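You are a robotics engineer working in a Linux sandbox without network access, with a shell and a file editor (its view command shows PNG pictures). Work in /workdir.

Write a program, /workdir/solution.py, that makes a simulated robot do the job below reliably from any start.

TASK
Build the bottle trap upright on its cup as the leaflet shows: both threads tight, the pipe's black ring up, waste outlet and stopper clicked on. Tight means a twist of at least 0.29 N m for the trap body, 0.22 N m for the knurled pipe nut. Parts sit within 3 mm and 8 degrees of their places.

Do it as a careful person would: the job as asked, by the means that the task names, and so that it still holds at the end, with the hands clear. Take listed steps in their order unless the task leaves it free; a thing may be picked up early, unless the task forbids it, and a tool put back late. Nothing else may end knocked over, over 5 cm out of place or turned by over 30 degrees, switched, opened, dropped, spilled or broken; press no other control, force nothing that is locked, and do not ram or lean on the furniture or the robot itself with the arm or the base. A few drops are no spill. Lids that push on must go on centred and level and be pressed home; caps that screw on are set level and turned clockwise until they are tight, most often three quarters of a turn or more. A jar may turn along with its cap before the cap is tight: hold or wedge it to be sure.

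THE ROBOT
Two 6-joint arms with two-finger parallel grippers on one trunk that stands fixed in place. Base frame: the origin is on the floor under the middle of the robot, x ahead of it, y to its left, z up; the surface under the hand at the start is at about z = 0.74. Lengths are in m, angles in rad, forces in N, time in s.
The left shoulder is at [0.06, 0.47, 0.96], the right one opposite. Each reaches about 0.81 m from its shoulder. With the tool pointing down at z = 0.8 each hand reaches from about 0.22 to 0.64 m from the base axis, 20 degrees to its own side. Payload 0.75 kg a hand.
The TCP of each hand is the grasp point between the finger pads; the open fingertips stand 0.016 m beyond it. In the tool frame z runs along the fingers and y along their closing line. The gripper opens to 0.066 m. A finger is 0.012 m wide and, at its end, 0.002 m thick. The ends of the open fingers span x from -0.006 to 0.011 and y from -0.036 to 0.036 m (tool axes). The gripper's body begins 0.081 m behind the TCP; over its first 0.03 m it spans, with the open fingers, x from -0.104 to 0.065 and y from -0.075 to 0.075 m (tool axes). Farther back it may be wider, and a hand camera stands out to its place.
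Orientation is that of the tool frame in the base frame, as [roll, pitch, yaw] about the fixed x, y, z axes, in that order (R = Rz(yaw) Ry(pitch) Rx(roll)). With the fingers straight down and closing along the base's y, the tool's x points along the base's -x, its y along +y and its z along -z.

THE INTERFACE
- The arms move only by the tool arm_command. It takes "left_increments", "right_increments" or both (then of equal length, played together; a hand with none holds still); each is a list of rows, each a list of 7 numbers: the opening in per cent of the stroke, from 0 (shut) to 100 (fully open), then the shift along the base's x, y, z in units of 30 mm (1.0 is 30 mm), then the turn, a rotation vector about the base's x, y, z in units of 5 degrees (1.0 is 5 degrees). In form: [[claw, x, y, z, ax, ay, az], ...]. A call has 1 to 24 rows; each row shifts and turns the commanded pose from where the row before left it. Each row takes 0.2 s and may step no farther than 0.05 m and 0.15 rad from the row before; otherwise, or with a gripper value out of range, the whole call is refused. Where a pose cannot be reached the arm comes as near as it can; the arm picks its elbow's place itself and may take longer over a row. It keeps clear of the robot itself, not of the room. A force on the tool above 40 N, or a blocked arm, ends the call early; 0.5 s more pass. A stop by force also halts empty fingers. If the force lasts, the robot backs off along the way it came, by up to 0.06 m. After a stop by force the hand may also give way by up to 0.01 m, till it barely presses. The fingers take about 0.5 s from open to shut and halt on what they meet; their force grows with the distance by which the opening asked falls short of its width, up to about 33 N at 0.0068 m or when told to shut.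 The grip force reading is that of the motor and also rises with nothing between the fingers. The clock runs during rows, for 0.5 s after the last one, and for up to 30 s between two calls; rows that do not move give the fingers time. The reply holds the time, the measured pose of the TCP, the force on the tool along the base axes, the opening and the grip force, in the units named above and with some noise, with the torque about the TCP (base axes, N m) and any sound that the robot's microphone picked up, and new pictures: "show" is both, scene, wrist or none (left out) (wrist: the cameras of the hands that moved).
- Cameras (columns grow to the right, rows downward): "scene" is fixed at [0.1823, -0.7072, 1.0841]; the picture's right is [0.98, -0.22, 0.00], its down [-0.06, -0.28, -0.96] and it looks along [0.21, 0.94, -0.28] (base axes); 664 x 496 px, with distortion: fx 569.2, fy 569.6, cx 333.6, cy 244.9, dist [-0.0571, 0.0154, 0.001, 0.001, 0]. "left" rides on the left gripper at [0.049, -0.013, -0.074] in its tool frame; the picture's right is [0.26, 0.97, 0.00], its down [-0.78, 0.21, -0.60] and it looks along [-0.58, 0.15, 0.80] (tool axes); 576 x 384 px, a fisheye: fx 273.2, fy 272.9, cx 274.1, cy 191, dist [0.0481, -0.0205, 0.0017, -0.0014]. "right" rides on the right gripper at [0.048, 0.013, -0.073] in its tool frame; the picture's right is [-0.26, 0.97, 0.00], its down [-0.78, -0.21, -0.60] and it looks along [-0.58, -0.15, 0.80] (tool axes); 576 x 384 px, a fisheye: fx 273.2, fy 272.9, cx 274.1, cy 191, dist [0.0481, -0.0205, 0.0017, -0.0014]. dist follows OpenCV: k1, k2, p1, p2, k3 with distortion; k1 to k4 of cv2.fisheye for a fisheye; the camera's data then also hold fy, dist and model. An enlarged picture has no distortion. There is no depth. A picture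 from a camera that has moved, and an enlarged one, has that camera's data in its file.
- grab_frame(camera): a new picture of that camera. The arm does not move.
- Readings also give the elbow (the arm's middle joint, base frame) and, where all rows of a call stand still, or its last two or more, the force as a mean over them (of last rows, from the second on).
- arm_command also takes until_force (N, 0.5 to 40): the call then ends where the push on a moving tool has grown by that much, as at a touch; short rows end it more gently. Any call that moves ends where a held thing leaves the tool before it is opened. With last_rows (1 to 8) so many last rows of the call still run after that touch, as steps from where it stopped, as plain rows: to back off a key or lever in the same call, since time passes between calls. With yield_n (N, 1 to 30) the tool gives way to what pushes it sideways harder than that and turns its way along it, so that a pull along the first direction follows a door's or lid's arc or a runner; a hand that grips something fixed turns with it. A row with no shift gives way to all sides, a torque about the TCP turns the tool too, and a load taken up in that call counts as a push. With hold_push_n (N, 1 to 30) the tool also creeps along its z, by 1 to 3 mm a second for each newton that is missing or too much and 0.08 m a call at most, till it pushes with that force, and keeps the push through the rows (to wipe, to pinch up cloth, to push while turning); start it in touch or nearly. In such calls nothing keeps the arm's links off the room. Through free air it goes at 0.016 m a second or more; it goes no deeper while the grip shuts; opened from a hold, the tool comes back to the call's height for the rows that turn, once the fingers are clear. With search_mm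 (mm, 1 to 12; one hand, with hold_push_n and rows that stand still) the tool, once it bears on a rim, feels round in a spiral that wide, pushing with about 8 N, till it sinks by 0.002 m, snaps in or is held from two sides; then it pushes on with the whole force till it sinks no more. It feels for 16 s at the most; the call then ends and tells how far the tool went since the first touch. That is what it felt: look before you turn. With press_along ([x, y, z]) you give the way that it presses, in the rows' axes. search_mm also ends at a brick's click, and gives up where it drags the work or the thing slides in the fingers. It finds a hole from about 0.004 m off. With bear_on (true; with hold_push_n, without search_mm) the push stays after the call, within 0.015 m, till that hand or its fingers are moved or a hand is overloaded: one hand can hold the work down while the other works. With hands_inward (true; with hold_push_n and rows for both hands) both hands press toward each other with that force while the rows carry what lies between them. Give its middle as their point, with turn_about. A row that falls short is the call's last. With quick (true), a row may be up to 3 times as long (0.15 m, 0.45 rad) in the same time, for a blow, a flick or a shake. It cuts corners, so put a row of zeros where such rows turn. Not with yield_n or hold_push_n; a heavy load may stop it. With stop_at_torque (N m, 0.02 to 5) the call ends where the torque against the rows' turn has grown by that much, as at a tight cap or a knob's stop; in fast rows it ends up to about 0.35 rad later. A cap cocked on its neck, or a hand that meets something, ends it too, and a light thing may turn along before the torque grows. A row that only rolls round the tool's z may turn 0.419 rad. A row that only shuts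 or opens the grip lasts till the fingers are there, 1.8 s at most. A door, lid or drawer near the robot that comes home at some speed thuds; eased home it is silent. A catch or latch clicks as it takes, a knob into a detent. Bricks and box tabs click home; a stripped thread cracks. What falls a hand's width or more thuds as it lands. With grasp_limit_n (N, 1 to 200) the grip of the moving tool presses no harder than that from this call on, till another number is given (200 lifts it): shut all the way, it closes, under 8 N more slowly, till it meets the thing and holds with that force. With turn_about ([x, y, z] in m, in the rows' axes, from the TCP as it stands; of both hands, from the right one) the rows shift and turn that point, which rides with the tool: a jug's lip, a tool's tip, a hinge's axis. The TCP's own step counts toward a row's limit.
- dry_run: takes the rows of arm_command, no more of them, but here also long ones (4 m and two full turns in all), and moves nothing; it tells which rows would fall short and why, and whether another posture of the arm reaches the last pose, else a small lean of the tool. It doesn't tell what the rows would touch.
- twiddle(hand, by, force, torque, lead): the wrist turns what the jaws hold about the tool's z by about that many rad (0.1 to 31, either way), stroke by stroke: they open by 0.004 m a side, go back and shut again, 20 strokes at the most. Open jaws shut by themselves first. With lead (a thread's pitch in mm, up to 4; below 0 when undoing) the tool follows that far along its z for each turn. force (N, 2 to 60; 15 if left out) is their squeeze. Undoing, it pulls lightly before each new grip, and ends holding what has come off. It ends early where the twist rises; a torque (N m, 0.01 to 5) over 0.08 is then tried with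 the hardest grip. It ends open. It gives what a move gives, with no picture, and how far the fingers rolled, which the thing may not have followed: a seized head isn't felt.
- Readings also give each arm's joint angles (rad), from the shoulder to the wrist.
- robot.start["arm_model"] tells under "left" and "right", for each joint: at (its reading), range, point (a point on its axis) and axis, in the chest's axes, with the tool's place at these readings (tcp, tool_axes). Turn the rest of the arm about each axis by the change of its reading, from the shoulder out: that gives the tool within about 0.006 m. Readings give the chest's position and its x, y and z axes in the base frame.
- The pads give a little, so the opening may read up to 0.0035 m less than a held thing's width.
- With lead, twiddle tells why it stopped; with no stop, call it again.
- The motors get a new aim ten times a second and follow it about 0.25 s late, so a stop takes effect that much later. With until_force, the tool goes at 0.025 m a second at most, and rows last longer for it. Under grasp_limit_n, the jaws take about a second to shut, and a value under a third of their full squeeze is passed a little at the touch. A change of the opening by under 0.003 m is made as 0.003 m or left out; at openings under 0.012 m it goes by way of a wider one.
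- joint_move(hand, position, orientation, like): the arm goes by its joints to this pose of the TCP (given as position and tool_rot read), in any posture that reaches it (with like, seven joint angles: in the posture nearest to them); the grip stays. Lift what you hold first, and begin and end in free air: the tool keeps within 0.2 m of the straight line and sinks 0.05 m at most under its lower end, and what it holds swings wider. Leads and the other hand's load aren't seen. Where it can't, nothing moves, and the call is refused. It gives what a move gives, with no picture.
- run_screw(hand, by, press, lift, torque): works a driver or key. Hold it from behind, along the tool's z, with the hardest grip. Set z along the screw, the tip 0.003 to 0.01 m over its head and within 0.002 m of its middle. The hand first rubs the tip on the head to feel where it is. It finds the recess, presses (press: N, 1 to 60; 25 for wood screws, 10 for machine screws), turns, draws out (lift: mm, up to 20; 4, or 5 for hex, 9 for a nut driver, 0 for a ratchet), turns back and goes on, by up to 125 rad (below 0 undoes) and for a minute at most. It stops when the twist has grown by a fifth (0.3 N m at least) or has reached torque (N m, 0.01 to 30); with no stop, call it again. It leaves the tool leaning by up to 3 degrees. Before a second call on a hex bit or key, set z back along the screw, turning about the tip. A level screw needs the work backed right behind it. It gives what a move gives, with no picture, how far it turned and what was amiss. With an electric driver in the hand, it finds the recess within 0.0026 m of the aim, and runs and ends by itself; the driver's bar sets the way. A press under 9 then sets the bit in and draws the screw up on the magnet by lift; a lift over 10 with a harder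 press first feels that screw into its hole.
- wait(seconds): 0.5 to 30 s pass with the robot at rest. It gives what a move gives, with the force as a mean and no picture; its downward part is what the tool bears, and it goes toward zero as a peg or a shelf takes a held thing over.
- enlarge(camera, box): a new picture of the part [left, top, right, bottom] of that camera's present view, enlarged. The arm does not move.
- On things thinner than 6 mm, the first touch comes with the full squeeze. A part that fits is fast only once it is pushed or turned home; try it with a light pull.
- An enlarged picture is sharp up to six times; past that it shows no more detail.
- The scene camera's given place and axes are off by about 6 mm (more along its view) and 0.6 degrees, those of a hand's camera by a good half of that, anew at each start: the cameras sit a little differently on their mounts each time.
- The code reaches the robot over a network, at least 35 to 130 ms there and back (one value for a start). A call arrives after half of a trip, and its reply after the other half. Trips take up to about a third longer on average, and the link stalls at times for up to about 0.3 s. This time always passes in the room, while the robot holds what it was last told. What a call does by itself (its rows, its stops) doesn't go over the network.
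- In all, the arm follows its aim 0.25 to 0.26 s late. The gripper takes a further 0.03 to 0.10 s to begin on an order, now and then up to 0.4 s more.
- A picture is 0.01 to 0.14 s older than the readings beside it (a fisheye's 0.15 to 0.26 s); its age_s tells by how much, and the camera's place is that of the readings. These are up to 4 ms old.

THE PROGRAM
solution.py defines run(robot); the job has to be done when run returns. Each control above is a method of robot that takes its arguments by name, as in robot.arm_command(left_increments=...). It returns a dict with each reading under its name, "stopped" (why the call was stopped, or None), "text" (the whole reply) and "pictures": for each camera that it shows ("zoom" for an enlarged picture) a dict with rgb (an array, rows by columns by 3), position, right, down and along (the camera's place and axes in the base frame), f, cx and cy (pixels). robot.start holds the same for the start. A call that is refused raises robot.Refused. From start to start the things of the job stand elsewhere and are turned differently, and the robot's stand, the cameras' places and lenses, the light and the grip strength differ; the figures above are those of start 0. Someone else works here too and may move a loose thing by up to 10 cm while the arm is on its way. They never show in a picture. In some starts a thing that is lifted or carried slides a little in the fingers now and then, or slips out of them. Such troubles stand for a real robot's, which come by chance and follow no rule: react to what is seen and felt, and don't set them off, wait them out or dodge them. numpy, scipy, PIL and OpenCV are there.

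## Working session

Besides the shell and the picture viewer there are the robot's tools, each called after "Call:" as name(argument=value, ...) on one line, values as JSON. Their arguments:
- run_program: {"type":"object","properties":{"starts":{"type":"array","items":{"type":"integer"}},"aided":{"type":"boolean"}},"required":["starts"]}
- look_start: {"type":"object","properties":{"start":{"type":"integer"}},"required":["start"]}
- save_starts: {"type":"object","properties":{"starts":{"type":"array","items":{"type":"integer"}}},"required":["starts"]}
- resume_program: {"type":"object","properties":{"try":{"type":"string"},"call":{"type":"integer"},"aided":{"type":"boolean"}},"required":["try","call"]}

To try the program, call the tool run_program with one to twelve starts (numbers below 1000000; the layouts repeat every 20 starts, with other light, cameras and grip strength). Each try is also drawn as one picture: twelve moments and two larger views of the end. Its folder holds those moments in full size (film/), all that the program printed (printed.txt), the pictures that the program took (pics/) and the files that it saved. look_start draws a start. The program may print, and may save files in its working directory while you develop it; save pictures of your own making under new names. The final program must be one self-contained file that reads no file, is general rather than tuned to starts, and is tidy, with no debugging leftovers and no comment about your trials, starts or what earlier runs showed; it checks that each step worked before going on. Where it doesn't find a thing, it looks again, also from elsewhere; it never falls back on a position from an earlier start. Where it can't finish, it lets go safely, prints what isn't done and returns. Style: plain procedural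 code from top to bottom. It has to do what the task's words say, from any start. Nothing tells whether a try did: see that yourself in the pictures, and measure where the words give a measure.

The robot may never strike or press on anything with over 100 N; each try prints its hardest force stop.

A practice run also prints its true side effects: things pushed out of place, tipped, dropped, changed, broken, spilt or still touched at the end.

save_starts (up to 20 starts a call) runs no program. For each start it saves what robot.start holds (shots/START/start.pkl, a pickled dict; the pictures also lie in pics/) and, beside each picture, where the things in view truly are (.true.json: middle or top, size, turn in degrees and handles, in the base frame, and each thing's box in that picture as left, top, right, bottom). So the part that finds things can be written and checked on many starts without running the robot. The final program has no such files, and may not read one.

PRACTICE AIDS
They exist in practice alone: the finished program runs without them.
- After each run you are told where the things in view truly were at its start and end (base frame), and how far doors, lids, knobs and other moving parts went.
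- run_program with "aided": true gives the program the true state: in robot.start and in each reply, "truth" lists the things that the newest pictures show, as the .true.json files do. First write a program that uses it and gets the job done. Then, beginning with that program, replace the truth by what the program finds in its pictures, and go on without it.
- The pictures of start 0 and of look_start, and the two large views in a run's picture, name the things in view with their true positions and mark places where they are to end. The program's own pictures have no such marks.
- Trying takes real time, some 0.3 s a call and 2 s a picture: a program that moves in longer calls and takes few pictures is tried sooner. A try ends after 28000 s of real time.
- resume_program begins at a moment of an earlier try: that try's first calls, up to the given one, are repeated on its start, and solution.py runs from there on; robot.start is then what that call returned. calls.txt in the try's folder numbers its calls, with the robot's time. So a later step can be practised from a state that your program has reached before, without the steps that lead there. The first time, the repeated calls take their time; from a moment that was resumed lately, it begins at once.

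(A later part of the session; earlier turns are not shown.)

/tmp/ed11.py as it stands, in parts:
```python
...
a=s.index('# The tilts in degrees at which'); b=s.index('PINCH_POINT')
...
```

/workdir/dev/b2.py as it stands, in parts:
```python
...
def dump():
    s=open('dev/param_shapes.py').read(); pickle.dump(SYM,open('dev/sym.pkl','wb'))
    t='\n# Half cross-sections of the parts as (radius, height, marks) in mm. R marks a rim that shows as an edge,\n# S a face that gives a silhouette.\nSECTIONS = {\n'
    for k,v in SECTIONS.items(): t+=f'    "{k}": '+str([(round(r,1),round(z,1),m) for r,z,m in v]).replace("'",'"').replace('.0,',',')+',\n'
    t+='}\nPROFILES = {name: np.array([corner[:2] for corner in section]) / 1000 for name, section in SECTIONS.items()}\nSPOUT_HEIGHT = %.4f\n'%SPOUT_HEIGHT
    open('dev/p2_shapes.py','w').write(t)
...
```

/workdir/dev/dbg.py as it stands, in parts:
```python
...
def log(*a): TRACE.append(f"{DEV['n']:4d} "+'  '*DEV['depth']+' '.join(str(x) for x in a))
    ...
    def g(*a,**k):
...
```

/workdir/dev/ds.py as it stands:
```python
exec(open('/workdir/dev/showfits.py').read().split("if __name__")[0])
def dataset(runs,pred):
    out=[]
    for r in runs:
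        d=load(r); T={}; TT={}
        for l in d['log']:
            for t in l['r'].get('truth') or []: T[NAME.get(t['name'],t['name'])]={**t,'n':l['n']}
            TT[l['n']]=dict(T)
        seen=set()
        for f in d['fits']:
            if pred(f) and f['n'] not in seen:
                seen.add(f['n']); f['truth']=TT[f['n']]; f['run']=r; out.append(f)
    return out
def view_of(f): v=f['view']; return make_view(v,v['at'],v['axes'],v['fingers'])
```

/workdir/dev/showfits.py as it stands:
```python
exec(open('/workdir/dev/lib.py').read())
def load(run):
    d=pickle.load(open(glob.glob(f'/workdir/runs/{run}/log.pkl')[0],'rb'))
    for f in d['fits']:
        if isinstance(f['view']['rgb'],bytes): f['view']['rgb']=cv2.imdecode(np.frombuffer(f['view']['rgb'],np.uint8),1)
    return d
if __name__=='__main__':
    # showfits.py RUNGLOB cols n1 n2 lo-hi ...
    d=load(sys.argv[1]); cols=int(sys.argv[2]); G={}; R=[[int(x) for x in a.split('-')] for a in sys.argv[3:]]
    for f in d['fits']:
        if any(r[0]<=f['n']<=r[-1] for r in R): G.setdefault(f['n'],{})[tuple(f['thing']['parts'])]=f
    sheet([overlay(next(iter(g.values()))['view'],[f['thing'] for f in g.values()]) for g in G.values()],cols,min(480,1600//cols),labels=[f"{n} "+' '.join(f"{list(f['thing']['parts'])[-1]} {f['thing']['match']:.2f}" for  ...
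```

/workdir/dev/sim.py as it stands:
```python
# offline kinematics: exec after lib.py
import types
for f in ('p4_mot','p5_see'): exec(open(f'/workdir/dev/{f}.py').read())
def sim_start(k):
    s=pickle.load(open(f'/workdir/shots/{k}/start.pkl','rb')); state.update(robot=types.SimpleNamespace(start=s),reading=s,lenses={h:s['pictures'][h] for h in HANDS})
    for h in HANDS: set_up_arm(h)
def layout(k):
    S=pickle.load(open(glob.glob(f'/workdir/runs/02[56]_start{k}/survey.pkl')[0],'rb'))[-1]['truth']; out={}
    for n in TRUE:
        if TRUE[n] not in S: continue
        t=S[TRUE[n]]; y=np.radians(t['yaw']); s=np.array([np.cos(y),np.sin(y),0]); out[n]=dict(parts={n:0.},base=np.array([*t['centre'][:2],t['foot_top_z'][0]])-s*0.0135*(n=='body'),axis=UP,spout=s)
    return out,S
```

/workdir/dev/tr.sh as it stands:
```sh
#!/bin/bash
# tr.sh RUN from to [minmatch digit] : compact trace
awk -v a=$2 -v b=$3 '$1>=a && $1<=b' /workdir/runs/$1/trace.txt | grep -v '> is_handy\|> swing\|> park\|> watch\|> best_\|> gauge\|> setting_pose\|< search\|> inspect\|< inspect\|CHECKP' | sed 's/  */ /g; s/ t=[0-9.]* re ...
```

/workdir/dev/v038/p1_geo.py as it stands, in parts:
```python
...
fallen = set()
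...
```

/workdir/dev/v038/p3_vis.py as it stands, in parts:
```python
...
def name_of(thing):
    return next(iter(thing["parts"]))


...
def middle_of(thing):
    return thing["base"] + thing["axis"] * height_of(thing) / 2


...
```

View /workdir/runs/038_start54/film.png

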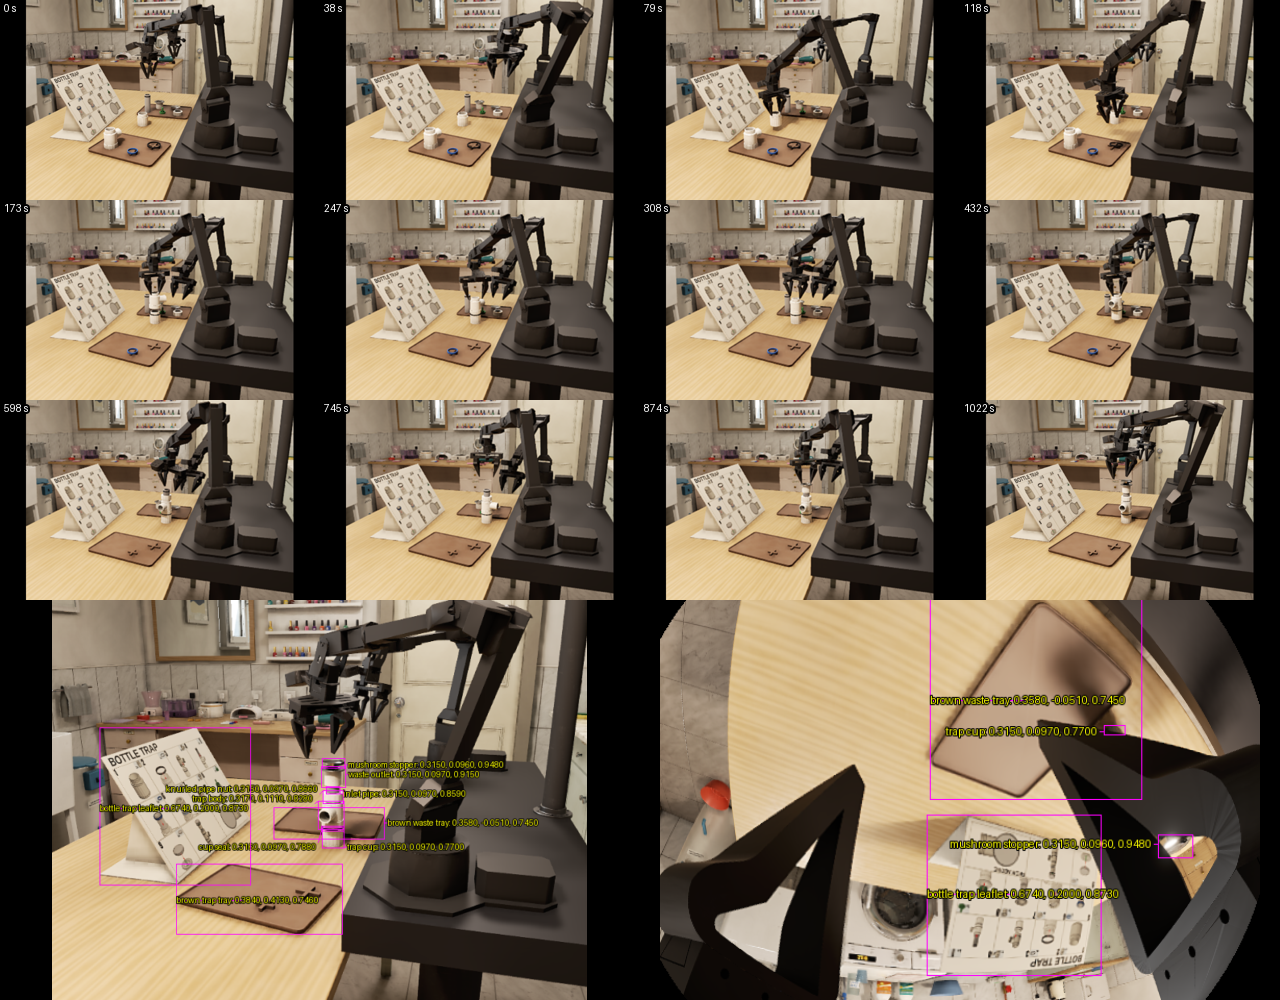

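```bash
cd /workdir; W=150 dev/tr.sh 038_start59 70 100 0.5 | head -70; echo; W=150 dev/tr.sh 038_start59 452 462 0.4 | head -30
```

```text
 70 left -> [352 305.6 794.1] rows 4 err [0.9 1.1 -1.6] q [29 18 123 -2 41 -1] F [-0.3, -0.6, -2.9]
 71 fit seal base [336.5 286.1 776 ] moved [0.1 -0.1 0 ] axis [-0.9 -0.1] m 0.85 [seal [333 289 775] yaw -101.0 tilt 0]
 71 > find_trap(right, 0.0600)
 72 right -> [245.4 -84.9 848.6] rows 13 err [0.4 -0.5 -0.7] q [64 12 126 1 9 2] F [-1.2, -2.8, 1.4]
 73 fit cup base [321.8 76.5 739.4] moved [-1 -1.4 0.2] axis [0 0.1] m 0.84 [cup [321 80 740] yaw -86.0 tilt 0]
 73 > set_on(seal)
 74 STOP stopped in row 16 (left hand): the held thing left the tool; the commanded pose is now the measured one
 74 TEXT ['stopped in row 16 (left hand): the held thing left the tool; the commanded pose is now the measured one']
 74 EXC RuntimeError('the left arm was stopped: stopped in row 16 (left hand): the held thing left the tool; the commanded pose is now the measured on
 74 EXC RuntimeError('the left arm was stopped: stopped in row 16 (left hand): the held thing left the tool; the commanded pose is now the measured on
 74 > recover()
 75 grip 0.016 left tcp=[342.4 92.4 837.3] lag=[-2 17 4 3 3 -1] F=[-0.4, 0.3, -2.2] M=[0.0, -0.06, -0.03] gap=0.016 grip=0.1
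 75 > withdraw(left)
 76 left -> [344.6 89.1 895.4] rows 5 err [1.3 -3.3 8.1] q [53 28 82 -1 71 0] F [-0.2, -0.7, -2.8]
 77 grip 0.066 right tcp=[245.7 -85.2 848 ] lag=[1 17 17 -14 -9 16] F=[1.7, 4.2, -1.3] M=[-0.07, 0.06, 0.0] gap=0.0661 grip=0.0
 77 > withdraw(right)
 78 right -> [233.3 -113.2 891.4] rows 5 err [-0.9 -4.1 1 ] q [64 1 130 1 16 2] F [1.5, 4.4, -2.4]
 78 > add(seal)
 78 > find_trap(right, 0.0600)
 79 right -> [246.6 -87.6 850.1] rows 4 err [2 -2.2 0.5] q [64 12 126 2 10 1] F [-1.3, -2.9, 1.6]
 80 fit cup+seal base [322.8 76.8 739.7] moved [0.4 -0.1 0 ] axis [0.1 -0 ] m 0.67 [cup [321 80 740] yaw -86.0 tilt 0]
 80 > seated(seal)
 81 left -> [252.3 183.7 855.6] rows 10 err [1.6 -1.2 5.9] q [56 -1 143 0 8 -2] F [2.9, -3.5, -2.2]
 82 fit cup base [323 77.1 739.1] moved [0 0.3 -0.6] axis [-0 -0.1] m 0.84 [cup [321 80 740] yaw -86.0 tilt 0]
 83 fit cup base [322.9 76.8 739.5] moved [-0 -0.1 -0.2] axis [0.1 0 ] m 0.82 [cup [321 80 740] yaw -86.0 tilt 0]
 83 < gauge (None, None)
 84 fit cup base [323.3 77 739.1] moved [0.3 0.2 -0.6] axis [-0.2 -0.1] m 0.86 [cup [321 80 740] yaw -86.0 tilt 0]
 85 fit cup base [322.9 76.6 739.4] moved [-0.1 -0.2 -0.3] axis [0.1 0 ] m 0.82 [cup [321 80 740] yaw -86.0 tilt 0]
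 85 < gauge (None, None)
 85 > find_askew(left, seal)
 86 fit cup base [323.2 76.8 739 ] moved [0.3 -0 -0.7] axis [-0.1 -0.1] m 0.86 [cup [321 80 740] yaw -86.0 tilt 0]
 86 > find_again(left, {seal})
 88 left -> [232.1 220.8 1012.1] rows 10 err [3.6 2.6 -7.9] q [56 -21 123 -3 62 0] F [0.8, -1.0, -2.9]
 89 > search(left, {}, seal, {}, [322.9 76.9])
 90 fit seal base [300.1 140.9 740.2] moved [1.2 -2 -2.8] axis [0.7 0.1] m 0.84 [seal [298 143 740] yaw 132.0 tilt 180]
 90 < seated False
 90 < add False
 90 > add(seal)
 90 > take(seal)
 90 > approach(seal, {}, [-0 0 -1000])
 91 left -> [319.7 151.7 868.2] rows 10 err [-2 -2.7 0 ] q [51 19 102 -2 61 1] F [-3.3, 3.1, 0.2]
 92 fit seal base [300.4 140.3 740.4] moved [0.2 -0.6 0.2] axis [1.2 -0.4] m 0.80 [seal [298 143 740] yaw 132.0 tilt 180]
 93 left -> [319 153 795.7] rows 5 err [-3 -0.7 -2.8] q [51 27 106 -2 49 1] F [0.4, -0.4, 1.9]
 94 fit seal base [300.2 140.7 740.8] moved [-0.2 0.4 0.3] axis [1.8 -2.2] m 0.73 [seal [298 143 740] yaw 132.0 tilt 180]
 95 left -> [317.8 154.1 757.6] rows 7 err [-3.9 -0.2 -1.1] q [51 32 106 -2 43 1] F [0.7, -0.4, 2.6]
 96 left -> [321.6 153.4 758.3] rows 2 err [-0 -1 -0.4] q [50 32 106 -1 43 1] F [-2.8, 3.0, 1.0]
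 96 < approach True
 97 grip 0.0 left tcp=[320.7 152.3 758.5] lag=[2 12 8 -3 -1 1] F=[-0.9, 0.1, -0.1] M=[-0.05, 0.02, 0.01] gap=0.0031 grip=33.1
 98 fit seal base [299.8 138.9 740.8] moved [-0.5 -1.7 0 ] axis [-0.7 0.1] m 0.85 [seal [298 142 740] yaw 133.0 tilt 180]
 99 left -> [320.3 153.8 778.6] rows 4 err [-0.9 -0.1 -4.9] q [51 30 105 -2 47 1] F [0.9, 0.2, -2.7]
 100 fit seal base [299.3 140.6 760.8] moved [0 -0 -0] axis [-0.8 -0.5] m 0.86 [seal [297 144 760] yaw 133.0 tilt 179]
 100 > find_trap(right, 0.0600)

 452 right -> [267.2 4.4 830.2] rows 8 err [-0.6 1.7 1.2] q [67 30 122 1 -33 3] F [0.9, 3.6, -3.9]
 452 < tighten 0.3400
 452 < screw True
 452 > add(outlet)
 452 > take(outlet)
 452 < is_handy True
 452 < best_tilt 0.7854
 452 > approach(outlet, {}, [-707.1 0 -707.1])
 453 right -> [371.1 -260.5 868.5] rows 16 err [-2.1 -0.3 0 ] q [34 1 145 1 -11 2] F [2.8, 2.2, -3.9]
 454 fit outlet base [438.3 -213.4 745.2] moved [-2.2 1.7 0.5] axis [0 -0.1] m 0.85 [outlet [439 -210 745] yaw -92.0 tilt 0]
 455 right -> [412.2 -231.1 818.6] rows 5 err [-0.5 -0 -0.9] q [34 18 136 -1 -19 4] F [-2.2, -1.0, 2.2]
 456 > find_again(right, {outlet})
 458 right -> [299.5 -308.2 1019.8] rows 14 err [1.4 0.5 -0.2] q [34 -25 125 0 60 3] F [1.3, 0.4, -2.3]
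 459 > search(right, {}, outlet, {}, [438.8 -213.4])
 460 fit outlet base [489.6 -134 746.2] moved [-4.2 -1.6 1.2] axis [0.1 -0.1] m 0.86 [outlet [489 -131 745] yaw -92.0 tilt 0]
 460 < approach False
 460 < is_handy True
 460 < best_tilt 0.8727
 460 > approach(outlet, {}, [-766 0 -642.8])
 461 right -> [420.3 -187.7 861.5] rows 13 err [0.2 0.8 -1.2] q [38 14 131 1 -15 2] F [-2.0, -2.2, 1.5]
 462 fit outlet base [489.9 -134.5 745.2] moved [0.3 -0.3 -1 ] axis [-0 -0] m 0.86 [outlet [489 -131 745] yaw -92.0 tilt 0]
```

```bash
cd /workdir; W=150 dev/tr.sh 038_start59 536 560 0.5 | head -50; echo; W=150 dev/tr.sh 038_start56 438 456 0.5 | head -40
```

```text
 536 right -> [340.4 -213 766.2] rows 8 err [-0.3 -0 0.6] q [42 26 144 -2 -36 3] F [-1.5, -1.8, 3.3]
 536 < approach True
 537 grip 0.0 right tcp=[341.3 -213 766.8] lag=[-0 12 4 6 -3 -2] F=[0.9, -0.6, 0.3] M=[-0.07, 0.07, 0.02] gap=0.051 grip=33.3
 538 fit stopper base [345.5 -209.6 745.9] moved [1.4 0 0.8] axis [-0.7 0.3] m 0.63 [stopper [345 -206 745] yaw -92.0 tilt 0]
 539 STOP stopped in row 5 (right hand): the held thing left the tool; the commanded pose is now the measured one
 539 TEXT ['stopped in row 5 (right hand): the held thing left the tool; the commanded pose is now the measured one']
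 539 EXC RuntimeError('the right arm was stopped: stopped in row 5 (right hand): the held thing left the tool; the commanded pose is now the measured 
 539 EXC RuntimeError('the right arm was stopped: stopped in row 5 (right hand): the held thing left the tool; the commanded pose is now the measured 
 539 > recover()
 540 grip 0.066 left tcp=[232.5 197.4 960.3] lag=[0 7 10 2 1 -3] F=[-0.1, -0.1, 0.0] M=[0.11, 0.05, 0.01] gap=0.0658 grip=0.0
 540 > withdraw(left)
 541 left -> [217.3 220.7 1001.9] rows 5 err [-1 0.9 -0.8] q [58 -30 135 -2 45 -1] F [1.0, -0.6, -3.0]
 542 grip 0.066 right tcp=[341.6 -214.9 790.9] lag=[-3 11 3 7 5 1] F=[1.3, -1.4, -3.5] M=[0.08, -0.07, 0.04] gap=0.0661 grip=0.0
 542 > withdraw(right)
 543 right -> [315.9 -237.6 829.2] rows 5 err [0.8 0.8 3 ] q [43 8 152 2 -27 1] F [1.3, 2.8, -5.0]
 543 > find_again(right, {stopper})
 544 right -> [245 -298.5 1021.7] rows 12 err [-0.4 3.7 1.7] q [43 -30 127 1 67 2] F [0.2, 0.3, -2.4]
 545 > search(right, {}, stopper, {}, [345.7 -211.6])
 546 fit stopper base [345.5 -210.7 727 ] moved [7.8 0.9 -16 ] axis [1.9 3.7] m 0.67 [stopper [344 -207 745] yaw -92.0 tilt 0]
 546 fit stopper base [352.4 -210.2 728 ] moved [6.5 6.9 -20.4] axis [-15.8 3.1] m 0.58 [stopper [344 -207 745] yaw -92.0 tilt 0]
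 546 fit stopper base [351.8 -210.7 728.8] moved [6.2 7.2 -19.5] axis [-15.5 3.6] m 0.58 [stopper [344 -207 745] yaw -92.0 tilt 0]
 546 fit stopper base [346.1 -211.4 737.9] moved [-0 2.9 -10.4] axis [-10.9 -1.7] m 0.59 [stopper [344 -207 745] yaw -92.0 tilt 0]
 546 > add(stopper)
 546 > take(stopper)
 546 < is_handy True
 546 < best_tilt 0.6981
 546 > approach(stopper, {}, [-642.8 0 -766 ])
 547 right -> [287.4 -260.9 845.3] rows 11 err [-1.4 1 2.4] q [43 -4 156 2 -14 0] F [0.6, 1.5, 2.6]
 548 fit stopper base [342.3 -212.3 745.2] moved [-3.7 -0.9 7.3] axis [-5.8 -2.9] m 0.60 [stopper [344 -207 745] yaw -92.0 tilt 0]
 550 right -> [317.9 -234.6 794.1] rows 5 err [-1.6 -1.8 -2.5] q [43 15 148 -0 -23 2] F [-2.4, -1.3, 2.2]
 551 > find_again(right, {stopper})
 552 right -> [247.3 -305 1017 ] rows 14 err [2.6 -3.6 -3 ] q [42 -30 128 0 67 3] F [0.5, 0.6, -2.0]
 553 > search(right, {}, stopper, {}, [342.3 -212.3])
 554 fit stopper base [341.5 -212.2 744 ] moved [5.1 -1.9 1 ] axis [0.5 0.1] m 0.79 [stopper [344 -207 745] yaw -92.0 tilt 0]
 554 fit stopper base [352.8 -208.7 726.7] moved [6.1 6.4 -21.6] axis [-16 1.4] m 0.58 [stopper [344 -207 745] yaw -92.0 tilt 0]
 554 fit stopper base [352 -209.4 728 ] moved [5.5 6.5 -20.3] axis [-15.7 2.2] m 0.57 [stopper [344 -207 745] yaw -92.0 tilt 0]
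 554 < approach False
 554 < is_handy True
 554 < best_tilt 0.6109
 554 > approach(stopper, {}, [-573.6 0 -819.2])
 555 right -> [291.6 -254.9 854.5] rows 10 err [-1.3 1.9 -0.8] q [43 -6 151 2 -1 1] F [0.9, -0.4, 3.1]
 556 fit stopper base [343.6 -211.8 745.9] moved [2.1 0.3 1.8] axis [0.9 0.4] m 0.84 [stopper [344 -207 745] yaw -92.0 tilt 0]
 557 right -> [326.6 -225.2 800.1] rows 5 err [2 4 0.4] q [43 13 143 -2 -13 5] F [-2.6, -2.1, 2.3]
 558 fit stopper base [344 -211.1 745.3] moved [0.2 0.6 -0.6] axis [0.5 0.2] m 0.84 [stopper [344 -207 745] yaw -92.0 tilt 0]
 559 right -> [338.9 -212.9 766.1] rows 7 err [-3.1 0.3 -0.4] q [42 23 139 -4 -18 5] F [-1.8, -0.4, 2.9]
 560 right -> [339.9 -213.8 765.4] rows 2 err [-2.1 -0.7 -1.1] q [42 23 139 -5 -17 5] F [-2.4, -1.1, 0.6]

 438 fit outlet base [420.8 -185.8 766.3] moved [-0 -0 0] axis [0.6 0.4] m 0.83 [outlet [417 -185 767] yaw -82.0 tilt 1]
 438 > find_trap(left, 0.1690)
 439 left -> [248.7 204.3 937.9] rows 11 err [-0.3 -1.3 3.9] q [53 -18 140 4 29 2] F [2.3, -2.7, -0.1]
 440 fit cup+nut base [323.6 98.6 740 ] moved [-0.9 -1.3 -0 ] axis [0.1 0.1] m 0.68 sp 85/86.0 [cup [318 99 740] yaw 126.0 tilt 0]
 440 > set_on(outlet)
 441 STOP stopped in row 6 (right hand): the held thing left the tool; the commanded pose is now the measured one
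 441 TEXT ['stopped in row 6 (right hand): the held thing left the tool; the commanded pose is now the measured one']
 441 EXC RuntimeError('the right arm was stopped: stopped in row 6 (right hand): the held thing left the tool; the commanded pose is now the measured 
 441 EXC RuntimeError('the right arm was stopped: stopped in row 6 (right hand): the held thing left the tool; the commanded pose is now the measured 
 441 > recover()
 442 grip 0.066 left tcp=[248.5 204.6 937.7] lag=[4 7 5 -8 4 14] F=[-1.3, 1.9, -0.1] M=[0.01, 0.02, 0.02] gap=0.0658 grip=0.1
 442 > withdraw(left)
 443 left -> [233.1 226.4 977.4] rows 5 err [0.1 0.4 -2.7] q [53 -28 139 3 40 2] F [0.6, -0.8, -2.8]
 444 grip 0.066 right tcp=[418.3 -188 909.7] lag=[-2 13 5 21 2 -20] F=[0.4, -0.5, -3.0] M=[-0.01, -0.02, 0.02] gap=0.0658 grip=0.1
 444 > withdraw(right)
 445 right -> [393.1 -208.3 953.2] rows 5 err [2.6 1.5 8.1] q [37 -5 130 4 9 -5] F [3.6, 3.1, -0.9]
 445 > find_again(right, {outlet})
 447 right -> [287.9 -292 1016.8] rows 9 err [-0.2 -1.5 -3.2] q [38 -25 125 1 62 -1] F [0.3, -0.4, -2.8]
 448 > search(right, {}, outlet, {}, [421.7 -185.4])
 449 fit outlet base [418.7 -185.3 740.4] moved [1 0.1 -2.6] axis [0.4 0.3] m 0.83 [outlet [417 -183 745] yaw -80.0 tilt 0]
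 449 > add(outlet)
 449 > take(outlet)
 449 < is_handy True
 449 < best_tilt 0.8727
 449 > approach(outlet, {}, [-766 0 -642.8])
 450 right -> [349.1 -239.4 854.2] rows 11 err [-0.7 0.6 -2.7] q [38 5 149 1 -22 -1] F [1.4, 0.1, 2.5]
 451 fit outlet base [421.8 -184.3 744.3] moved [3 0.9 3.9] axis [0 0] m 0.88 [outlet [417 -183 745] yaw -80.0 tilt 0]
 452 right -> [394.5 -205.7 816.2] rows 5 err [-0.2 0 0.4] q [38 20 138 1 -27 -1] F [-1.9, -1.6, 2.0]
 453 fit outlet base [421.3 -183.9 744.7] moved [-0.6 0.4 0.4] axis [0.1 0.1] m 0.87 [outlet [417 -183 745] yaw -80.0 tilt 0]
 454 right -> [420 -185.6 791.9] rows 7 err [1.8 0.7 1.5] q [38 28 130 2 -27 -1] F [-2.6, -2.8, 1.7]
 455 right -> [418 -188.1 789.4] rows 2 err [-0.2 -1.8 -1.1] q [38 28 131 2 -28 -1] F [1.0, 0.6, 1.9]
 456 right -> [418.9 -186.2 790 ] rows 2 err [0.7 0.1 -0.4] q [38 28 130 1 -27 -1] F [-1.0, -1.0, -2.7]
 456 < approach True
```

```bash
cd /workdir; ls runs/037_start2/*.pkl runs/037_start7/*.pkl; grep -n "DROP\|FAILED\|FOUND\|STANDS" runs/037_start2/trace.txt runs/037_start7/trace.txt | sed 's/  */ /g' | cut -c1-190; cat dev/e25.py; grep "> search" runs/037_start2/trace.txt | sed 's/  */ /g' | cut -c1-100 | sed -n 10,30p
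```

```text
runs/037_start2/ck_0004_survey_.pkl
runs/037_start2/ck_0038_shift_trap_.pkl
runs/037_start2/ck_0070_dropped_body.pkl
runs/037_start2/ck_0187_dropped_nut.pkl
runs/037_start2/log.pkl
runs/037_start7/ck_0004_survey_.pkl
runs/037_start7/ck_0042_shift_trap_.pkl
runs/037_start7/ck_0078_dropped_nut.pkl
runs/037_start7/ck_0150_dropped_stopper.pkl
runs/037_start7/ck_0201_dropped_outlet.pkl
runs/037_start7/ck_0246_dropped_sieve.pkl
runs/037_start7/log.pkl
runs/037_start2/trace.txt:116: 66 DROP body 130.0 [414.9 290. 840.8]
runs/037_start2/trace.txt:291: 161 FAILED body the body is not to be found
runs/037_start2/trace.txt:311: 172 DROP stopper 130.0 [388.6 54.9 842.3]
runs/037_start2/trace.txt:332: log('DROP',name,np.degrees(want),at*1e3); park(other(hand)); swing(hand,q)
runs/037_start2/trace.txt:345: 173 FAILED stopper too many indices for array: array is 1-dimensional, but 2 were indexed
runs/037_start2/trace.txt:364: 183 DROP nut 50.0 [341.9 -26.1 840. ]
runs/037_start2/trace.txt:381: 194 FOUND nut [315.2 -16.4 746.5] [0. 0. 1.] [nut [315. -18. 745.] yaw -163.0 tilt 0 @194]
runs/037_start2/trace.txt:384: 194 STANDS nut [nut [315. -18. 745.] yaw -163.0 tilt 0 @194]
runs/037_start2/trace.txt:406: 206 DROP sieve 130.0 [436.6 -23.3 856.6]
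runs/037_start2/trace.txt:426: log('DROP',name,np.degrees(want),at*1e3); park(other(hand)); swing(hand,q)
runs/037_start2/trace.txt:439: 206 FAILED sieve too many indices for array: array is 1-dimensional, but 2 were indexed
runs/037_start7/trace.txt:125: 72 DROP nut 130.0 [315.9 -14.6 874.7]
runs/037_start7/trace.txt:146: 86 FOUND nut [312.6 -26.7 759.4] [-0. 0. -1.] [nut [310. -26. 745.] yaw -130.0 tilt 180 @86]
runs/037_start7/trace.txt:218: 134 STANDS nut [nut [ 345. -165. 740.] yaw 167.0 tilt 0 @134]
runs/037_start7/trace.txt:240: 146 DROP stopper 130.0 [377.8 -21.7 853.9]
runs/037_start7/trace.txt:272: 166 FOUND stopper [498.3 -28.6 762.6] [-0.9 -0.5 0. ] [stopper [443. -81. 738.] yaw -163.0 tilt 25 @166]
runs/037_start7/trace.txt:280: 166 FAILED stopper the stopper lies where no hand can take it
runs/037_start7/trace.txt:331: 197 DROP outlet 50.0 [432.6 -83. 840. ]
runs/037_start7/trace.txt:349: 210 FOUND outlet [499.8 -35.3 757.9] [0.8 0.6 0.2] [outlet [514. -24. 735.] yaw 5.0 tilt 77 @210]
runs/037_start7/trace.txt:387: 233 STANDS outlet [outlet [ 419. -150. 740.] yaw -57.0 tilt 0 @233]
runs/037_start7/trace.txt:407: 243 DROP sieve 0.0 [385.4 79.5 840. ]
runs/037_start7/trace.txt:546: 314 FOUND sieve [401.7 110. 757.5] [ 0.8 -0.4 -0.4] [sieve [404. 111. 739.] yaw -80.0 tilt 26 @314]
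runs/037_start7/trace.txt:663: 359 FAILED sieve the sieve could not be stood up
def main(robot):
    restore(robot); state['reading']=robot.start; DEV['n']=115
    things.pop('seal'); things['cup']['parts']={'cup':0.0,'seal':0.0446}
    for h in HANDS: anchor(h)
    achieve(add,'seal'); achieve(add,'body'); clear_hands()
 24 > search(right, {}, stopper, {}, [ 310. -100.]) t=22.6 real=65
 77 > search(left, {}, body, {}, [391.2 213.5]) t=117.9 real=173
 83 > search(left, {}, body, {}, [331.2 293.5]) t=155.2 real=278
 89 > search(left, {}, body, {}, [331.2 133.5]) t=190.2 real=341
 95 > search(left, {}, body, {}, [471.2 213.5]) t=225.8 real=411
 101 > search(left, {}, body, {}, [320. 360.]) t=257.5 real=475
 107 > search(left, {}, body, {}, [300. 180.]) t=288.2 real=549
 114 > search(left, {}, body, {}, [450. 420.]) t=322.9 real=610
 120 > search(left, {}, body, {}, [450. 120.]) t=358.1 real=668
 126 > search(left, {}, body, {}, [420. 280.]) t=390.7 real=723
 132 > search(right, {}, body, {}, [ 310. -100.]) t=428.4 real=795
 138 > search(right, {}, body, {}, [310. 60.]) t=460.2 real=850
 144 > search(right, {}, body, {}, [450. -50.]) t=493.0 real=908
 151 > search(right, {}, body, {}, [ 300. -220.]) t=533.0 real=990
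 157 > search(right, {}, body, {}, [ 450. -200.]) t=562.9 real=1042
 193 > search(right, {}, nut, {}, [324.8 -21.1]) t=649.5 real=1166
```

```bash
cd /workdir; cat dev/x15.py; echo ------; cat dev/x16.py; echo -----; cat dev/showall.py; python3 - <<'E'
import pickle
d=pickle.load(open('/workdir/runs/037_start2/log.pkl','rb'))
for c in d['log']:
    if c['n']==78: print([t for t in c['r']['truth'] if 'body' in t['name']])
E
```

```text
exec(open('/workdir/dev/ds.py').read())
# refit logged fallen-part pictures with the present code
for r in sorted(glob.glob(f'/workdir/runs/{sys.argv[1]}')):
    d=load(r.split('/')[-1]); T={}; TT={}
    for l in d['log']:
        for t in l['r'].get('truth') or []: T[NAME.get(t['name'],t['name'])]={**t,'n':l['n']}
        TT[l['n']]=dict(T)
    G={}
    for f in d['fits']:
        if len(f['a'])==3 and f['a'][0]==0.005 and f['a'][1]==0.012 or (f['guess']['axis'][2]<0.9 and len(f['a'])==3): G.setdefault(f['n'],[]).append(f)
    k=0
    for n,fs in G.items():
        f=max(fs,key=lambda f:f['thing']['match']); t=f['thing']; name=next(iter(t['parts'])); tr=TT[n][name]
        ok=np.linalg.norm(middle_of(t)[:2]-tr['centre'][:2])<0.025
        if t['match']<0.5 and not ok: continue
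        if not ok and name=='body' and (k:=k+1)>5: continue
        v=view_of(f); R=[refine(v,g['thing'],g['others'],(3,2,1.3,1,1)) for g in sorted(fs,key=lambda f:-f['thing']['match'])[:3]]; R=[x for x in R if x['match']>0]
        print(r[-1],n,name,'T' if ok else 'F',tr['tilt'],' '.join(f"[{np.degrees(np.arccos(np.clip(x['axis'][2],-1,1))):.0f} {x['match']:.2f} {x['all round']:.2f} n{x['count']} z{(lowest(x)-TABLE)*1e3:.0f}]" for x in R[:3 if ok and len(fs)>1 else 1]),flush=True)
------
exec(open('/workdir/dev/lib.py').read()); exec(open('/workdir/dev/sim.py').read())
sim_start(0)
def gaps(h,q):
    at,tool,_=forward(h,q); out=[]
    for box in HAND_BOXES:
        P=at+(np.stack(np.meshgrid(*(np.linspace(l,u,5) for l,u in box)),-1).reshape(-1,3)/1e3)@tool.T
        out.append(np.linalg.norm(np.maximum(P[:,::2]-TRUNK_EDGE,0),axis=1).min())
    w=at-tool[:,2]*0.1997; return np.r_[out,np.linalg.norm(np.maximum(w[::2]-TRUNK_EDGE,0))]*1e3,at*1e3,w*1e3
rows=[]
for r in sorted(glob.glob('/workdir/runs/03[0-4]*/log.pkl')):
    d=pickle.load(open(r,'rb')); T=open(r.replace('log.pkl','trace.txt')).read().split('\n')
    bad={int(l[:4]) for l in T if "meet the robot's body" in l}
    for l in d['log']:
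        if l['name']=='arm_command':
            h='left' if 'left_increments' in l['kw'] else 'right'; q=np.delete(l['r'][h+'_joint angles'],2); g,at,w=gaps(h,q)
            rows.append((g.min(),r.split('/')[-2],l['n'],h,l['n'] in bad,g,at,w,np.degrees(q)))
rows.sort(key=lambda r:r[0])
for r in [r for r in rows if r[4]][:14]: print(*r[1:5],r[5].round(),r[6].round(),r[7].round(),r[8].round())
print(); seen=set()
for r in [r for r in rows if not r[4]][:200]:
    if (r[1],r[2]//15) not in seen and len(seen)<25: print(*r[1:5],r[5].round(),r[6].round(),r[7].round(),r[8].round())
    seen.add((r[1],r[2]//15))
-----
exec(open('/workdir/dev/ds.py').read())
# showall.py RUN cols n... : the best two fits of differing tilt per picture, cropped
d=load(sys.argv[1]); ims=[]; labs=[]
for n in map(int,sys.argv[3:]):
    F=sorted([f for f in d['fits'] if f['n']==n],key=lambda f:-f['thing']['match']); out=F[:1]+[f for f in F if abs(f['thing']['axis'][2]-F[0]['thing']['axis'][2])>0.3][:1]
    for f in out:
        t=f['thing']; ims.append(overlay(f['view'],[t],1.5,True)); labs.append(f"{n} T{np.degrees(np.arccos(np.clip(t['axis'][2],-1,1))):.0f} m{t['match']:.2f} a{t.get('all round',0):.2f} n{t['count']}")
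sheet(ims,int(sys.argv[2]),1600//int(sys.argv[2]),labels=labs)
[{'name': 'trap body', 'centre': [0.372, 0.245, 0.771], 'size': [0.083, 0.054, 0.076], 'yaw': 154.0, 'tilt': 79, 'foot_top_z': [0.73, 0.812]}]
```

```bash
cd /workdir; cat dev/ds.py; cat > dev/x20.py <<'E'
# collect zoom views of searches for fallen parts, with truth -> dev/fallen.pkl
exec(open('/workdir/dev/ds.py').read())
out=[]
for r in sorted(glob.glob('/workdir/runs/03[3-9]_*')+glob.glob('/workdir/runs/04*')):
    try: d=load(r.split('/')[-1])
    except Exception: continue
    T={}; TT={}
    for l in d['log']:
        for t in l['r'].get('truth') or []: T[NAME.get(t['name'],t['name'])]={**t,'n':l['n']}
        TT[l['n']]=dict(T)
    G={}
    for f in d['fits']:
        if len(f['a'])==3 and f['a'][0]==0.005 and f['a'][1]==0.012 and f['a'][2]==0.08: G.setdefault(f['n'],[]).append(f)
    for n,fs in G.items():
        f=fs[0]; name=name_of(f['guess']); tr=TT.get(n,{}).get(name)
        if tr is None: continue
        mid=np.mean([middle_of(g['guess']) for g in fs],0)
        out.append(dict(run=r.split('/')[-1],n=n,name=name,view=f['view'],others=f['others'],mid=mid,truth=tr,near=np.linalg.norm(mid[:2]-tr['centre'][:2])<0.035,parts=f['guess']['parts']))
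pickle.dump(out,open('/workdir/dev/fallen.pkl','wb'))
from collections import Counter
print(len(out),Counter((o['name'],bool(o['near'])) for o in out))
for o in out:
    if o['near']: print(o['run'],o['n'],o['name'],o['truth']['tilt'],end=' | ')
E
python3 dev/x20.py
```

```text
exec(open('/workdir/dev/showfits.py').read().split("if __name__")[0])
def dataset(runs,pred):
    out=[]
    for r in runs:
        d=load(r); T={}; TT={}
        for l in d['log']:
            for t in l['r'].get('truth') or []: T[NAME.get(t['name'],t['name'])]={**t,'n':l['n']}
            TT[l['n']]=dict(T)
        seen=set()
        for f in d['fits']:
            if pred(f) and f['n'] not in seen:
                seen.add(f['n']); f['truth']=TT[f['n']]; f['run']=r; out.append(f)
    return out
def view_of(f): v=f['view']; return make_view(v,v['at'],v['axes'],v['fingers'])
141 Counter({('body', False): 38, ('sieve', False): 23, ('sieve', True): 20, ('pipe', True): 10, ('nut', True): 9, ('stopper', True): 9, ('outlet', True): 8, ('body', True): 5, ('stopper', False): 5, ('seal', True): 4, ('seal', False): 3, ('pipe', False): 3, ('cup', False): 2, ('washer', True): 1, ('cup', True): 1})
034_start28 260 washer 0 | 035_start34 156 cup 1 | 037_start0 78 sieve 0 | 037_start0 99 pipe 90 | 037_start0 121 pipe 0 | 037_start0 144 outlet 180 | 037_start0 166 outlet 77 | 037_start0 189 outlet 0 | 037_start0 211 outlet 0 | 037_start0 235 body 180 | 037_start0 290 body 93 | 037_start0 313 body 0 | 037_start11 88 sieve 0 | 037_start11 110 sieve 0 | 037_start11 130 pipe 0 | 037_start11 153 body 93 | 037_start11 175 body 0 | 037_start2 194 nut 0 | 037_start3 80 stopper 0 | 037_start3 101 nut 90 | 037_start3 123 nut 0 | 037_start3 145 pipe 95 | 037_start3 169 pipe 0 | 037_start4 90 sieve 0 | 037_start4 122 nut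 0 | 037_start4 147 pipe 90 | 037_start4 170 pipe 0 | 037_start6 75 pipe 90 | 037_start6 99 pipe 90 | 037_start6 122 pipe 0 | 037_start6 143 nut 0 | 037_start6 164 nut 0 | 037_start6 187 stopper 180 | 037_start6 210 stopper 180 | 037_start6 252 stopper 90 | 037_start6 275 stopper 180 | 037_start6 303 sieve 0 | 037_start6 324 sieve 0 | 037_start6 350 sieve 0 | 037_start6 371 sieve 0 | 037_start6 391 sieve 0 | 037_start6 397 sieve 0 | 037_start6 404 sieve 0 | 037_start6 424 sieve 0 | 037_start6 444 sieve 0 | 037_start7 86 nut 180 | 037_start7 110 nut 90 | 037_start7 134 nut 0 | 037_start7 158 stopper 25 | 037_start7 165 stopper 25 | 037_start7 188 outlet 0 | 037_start7 210 outlet 77 | 037_start7 233 outlet 0 | 037_start7 314 sieve 26 | 037_start7 322 sieve 26 | 037_start7 328 sieve 26 | 037_start7 335 sieve 26 | 037_start7 343 sieve 26 | 037_start7 352 sieve 26 | 037_start7 359 sieve 26 | 038_start53 78 seal 10 | 038_start54 84 seal 13 | 038_start56 72 seal 0 | 038_start56 449 outlet 0 | 038_start59 90 seal 180 | 038_start59 546 stopper 0 | 038_start59 554 stopper 0 | 
```

```bash
cd /workdir; ls runs/037_start2/pics | sed -n 1,200p | grep -v json | tr '\n' ' ' | cut -c1-900; echo; W=150 dev/tr.sh 037_start2 76 90 0.45 | head -30; python3 - <<'E'
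import pickle
d=pickle.load(open('/workdir/runs/037_start2/ck_0070_dropped_body.pkl','rb'))
for k,t in d['things'].items(): print(k,(t['base']*1e3).round())
E
```

```text
000_left.png 000_right.png 000_scene.png 002_zoom.png 004_zoom.png 007_left.png 008_zoom.png 009_zoom.png 010_zoom.png 011_zoom.png 012_zoom.png 015_left.png 016_zoom.png 017_zoom.png 019_zoom.png 020_zoom.png 023_right.png 024_zoom.png 025_zoom.png 026_zoom.png 027_zoom.png 028_zoom.png 029_zoom.png 032_right.png 033_zoom.png 034_zoom.png 035_zoom.png 036_zoom.png 037_zoom.png 040_left.png 043_right.png 044_zoom.png 045_zoom.png 049_zoom.png 052_zoom.png 055_zoom.png 058_zoom.png 060_zoom.png 069_zoom.png 071_zoom.png 074_zoom.png 077_zoom.png 080_zoom.png 095_left.png 096_zoom.png 098_zoom.png 099_zoom.png 100_zoom.png 102_left.png 103_zoom.png 105_zoom.png 106_zoom.png 107_zoom.png 109_left.png 110_zoom.png 112_zoom.png 113_zoom.png 114_zoom.png 116_left.png 117_zoom.png 119_zoom.png 120_zoom.png 121_zoom.png 123_left.png 124_zoom.png 126_zoom.png 127_zoom.png 128_zoom.png 130_left.pn

 76 left -> [254.9 317.4 1020.6] rows 45 err [-2.7 0.4 0.6] q [37 -34 130 3 64 -1] F [2.2, -0.2, 1.0]
 77 > search(left, {}, body, {}, [391.2 213.5])
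 82 left -> [269.4 333.3 1017.8] rows 5 err [-0 -0.5 -2.2] q [33 -25 122 2 75 1] F [-1.3, 1.3, -2.1]
 83 > search(left, {}, body, {}, [331.2 293.5])
 88 left -> [224.2 266.7 1020.4] rows 6 err [-0.4 0.8 0.4] q [51 -31 128 2 63 1] F [1.9, -2.5, 1.6]
 89 > search(left, {}, body, {}, [331.2 133.5])
washer [357. 388. 754.]
seal [315. 304. 753.]
sieve [424. -44. 746.]
nut [340. -44. 746.]
outlet [ 465. -129.  744.]
pipe [508. -45. 746.]
stopper [ 369. -129.  746.]
cup [323.  75. 740.]
```

```bash
cd /workdir; python3 - <<'E'
import cv2,numpy as np
ims=[cv2.imread(f'runs/037_start2/pics/{n}_left.png') for n in('095','102','109','116')]
cv2.imwrite('view/a.png',np.vstack([np.hstack(ims[:2]),np.hstack(ims[2:])]))
E
```

```text
(no output)
```

View /workdir/view/a.png

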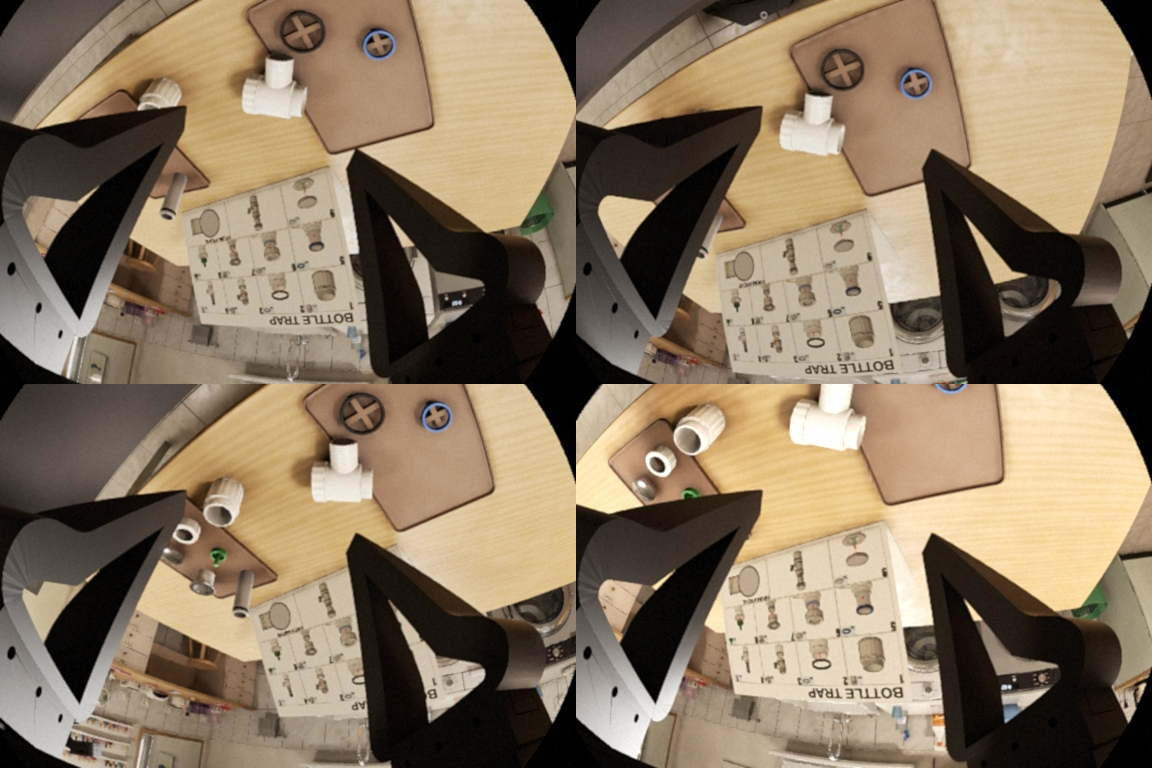

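```bash
cd /workdir; cat dev/sim.py; cat runs/037_start2/pics/096_zoom.json; echo; sed -n 76,84p runs/037_start2/calls.txt | cut -c1-150; python3 - <<'E'
import cv2,numpy as np
ims=[cv2.resize(cv2.imread(f'runs/037_start2/pics/{n}_zoom.png'),(380,380)) for n in('096','098','099','100','103','105','110','112')]
cv2.imwrite('view/a.png',np.vstack([np.hstack(ims[:4]),np.hstack(ims[4:])]))
E
```

```text
# offline kinematics: exec after lib.py
import types
for f in ('p4_mot','p5_see'): exec(open(f'/workdir/dev/{f}.py').read())
def sim_start(k):
    s=pickle.load(open(f'/workdir/shots/{k}/start.pkl','rb')); state.update(robot=types.SimpleNamespace(start=s),reading=s,lenses={h:s['pictures'][h] for h in HANDS})
    for h in HANDS: set_up_arm(h)
def layout(k):
    S=pickle.load(open(glob.glob(f'/workdir/runs/02[56]_start{k}/survey.pkl')[0],'rb'))[-1]['truth']; out={}
    for n in TRUE:
        if TRUE[n] not in S: continue
        t=S[TRUE[n]]; y=np.radians(t['yaw']); s=np.array([np.cos(y),np.sin(y),0]); out[n]=dict(parts={n:0.},base=np.array([*t['centre'][:2],t['foot_top_z'][0]])-s*0.0135*(n=='body'),axis=UP,spout=s)
    return out,S
{"position": [0.1894, 0.3479, 1.0756], "right": [0.3919, 0.9115, -0.1248], "down": [0.5635, -0.1306, 0.8157], "along": [0.7272, -0.39, -0.5649], "f": 1021.5, "cx": 205.2, "cy": 863.3, "age_s": 0.214}
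76 117.9 s arm_command
77 118.0 s grab_frame
78 148.1 s enlarge
79 150.6 s enlarge
80 151.6 s enlarge
81 152.1 s enlarge
82 155.2 s arm_command
83 155.3 s grab_frame
84 182.8 s enlarge
```

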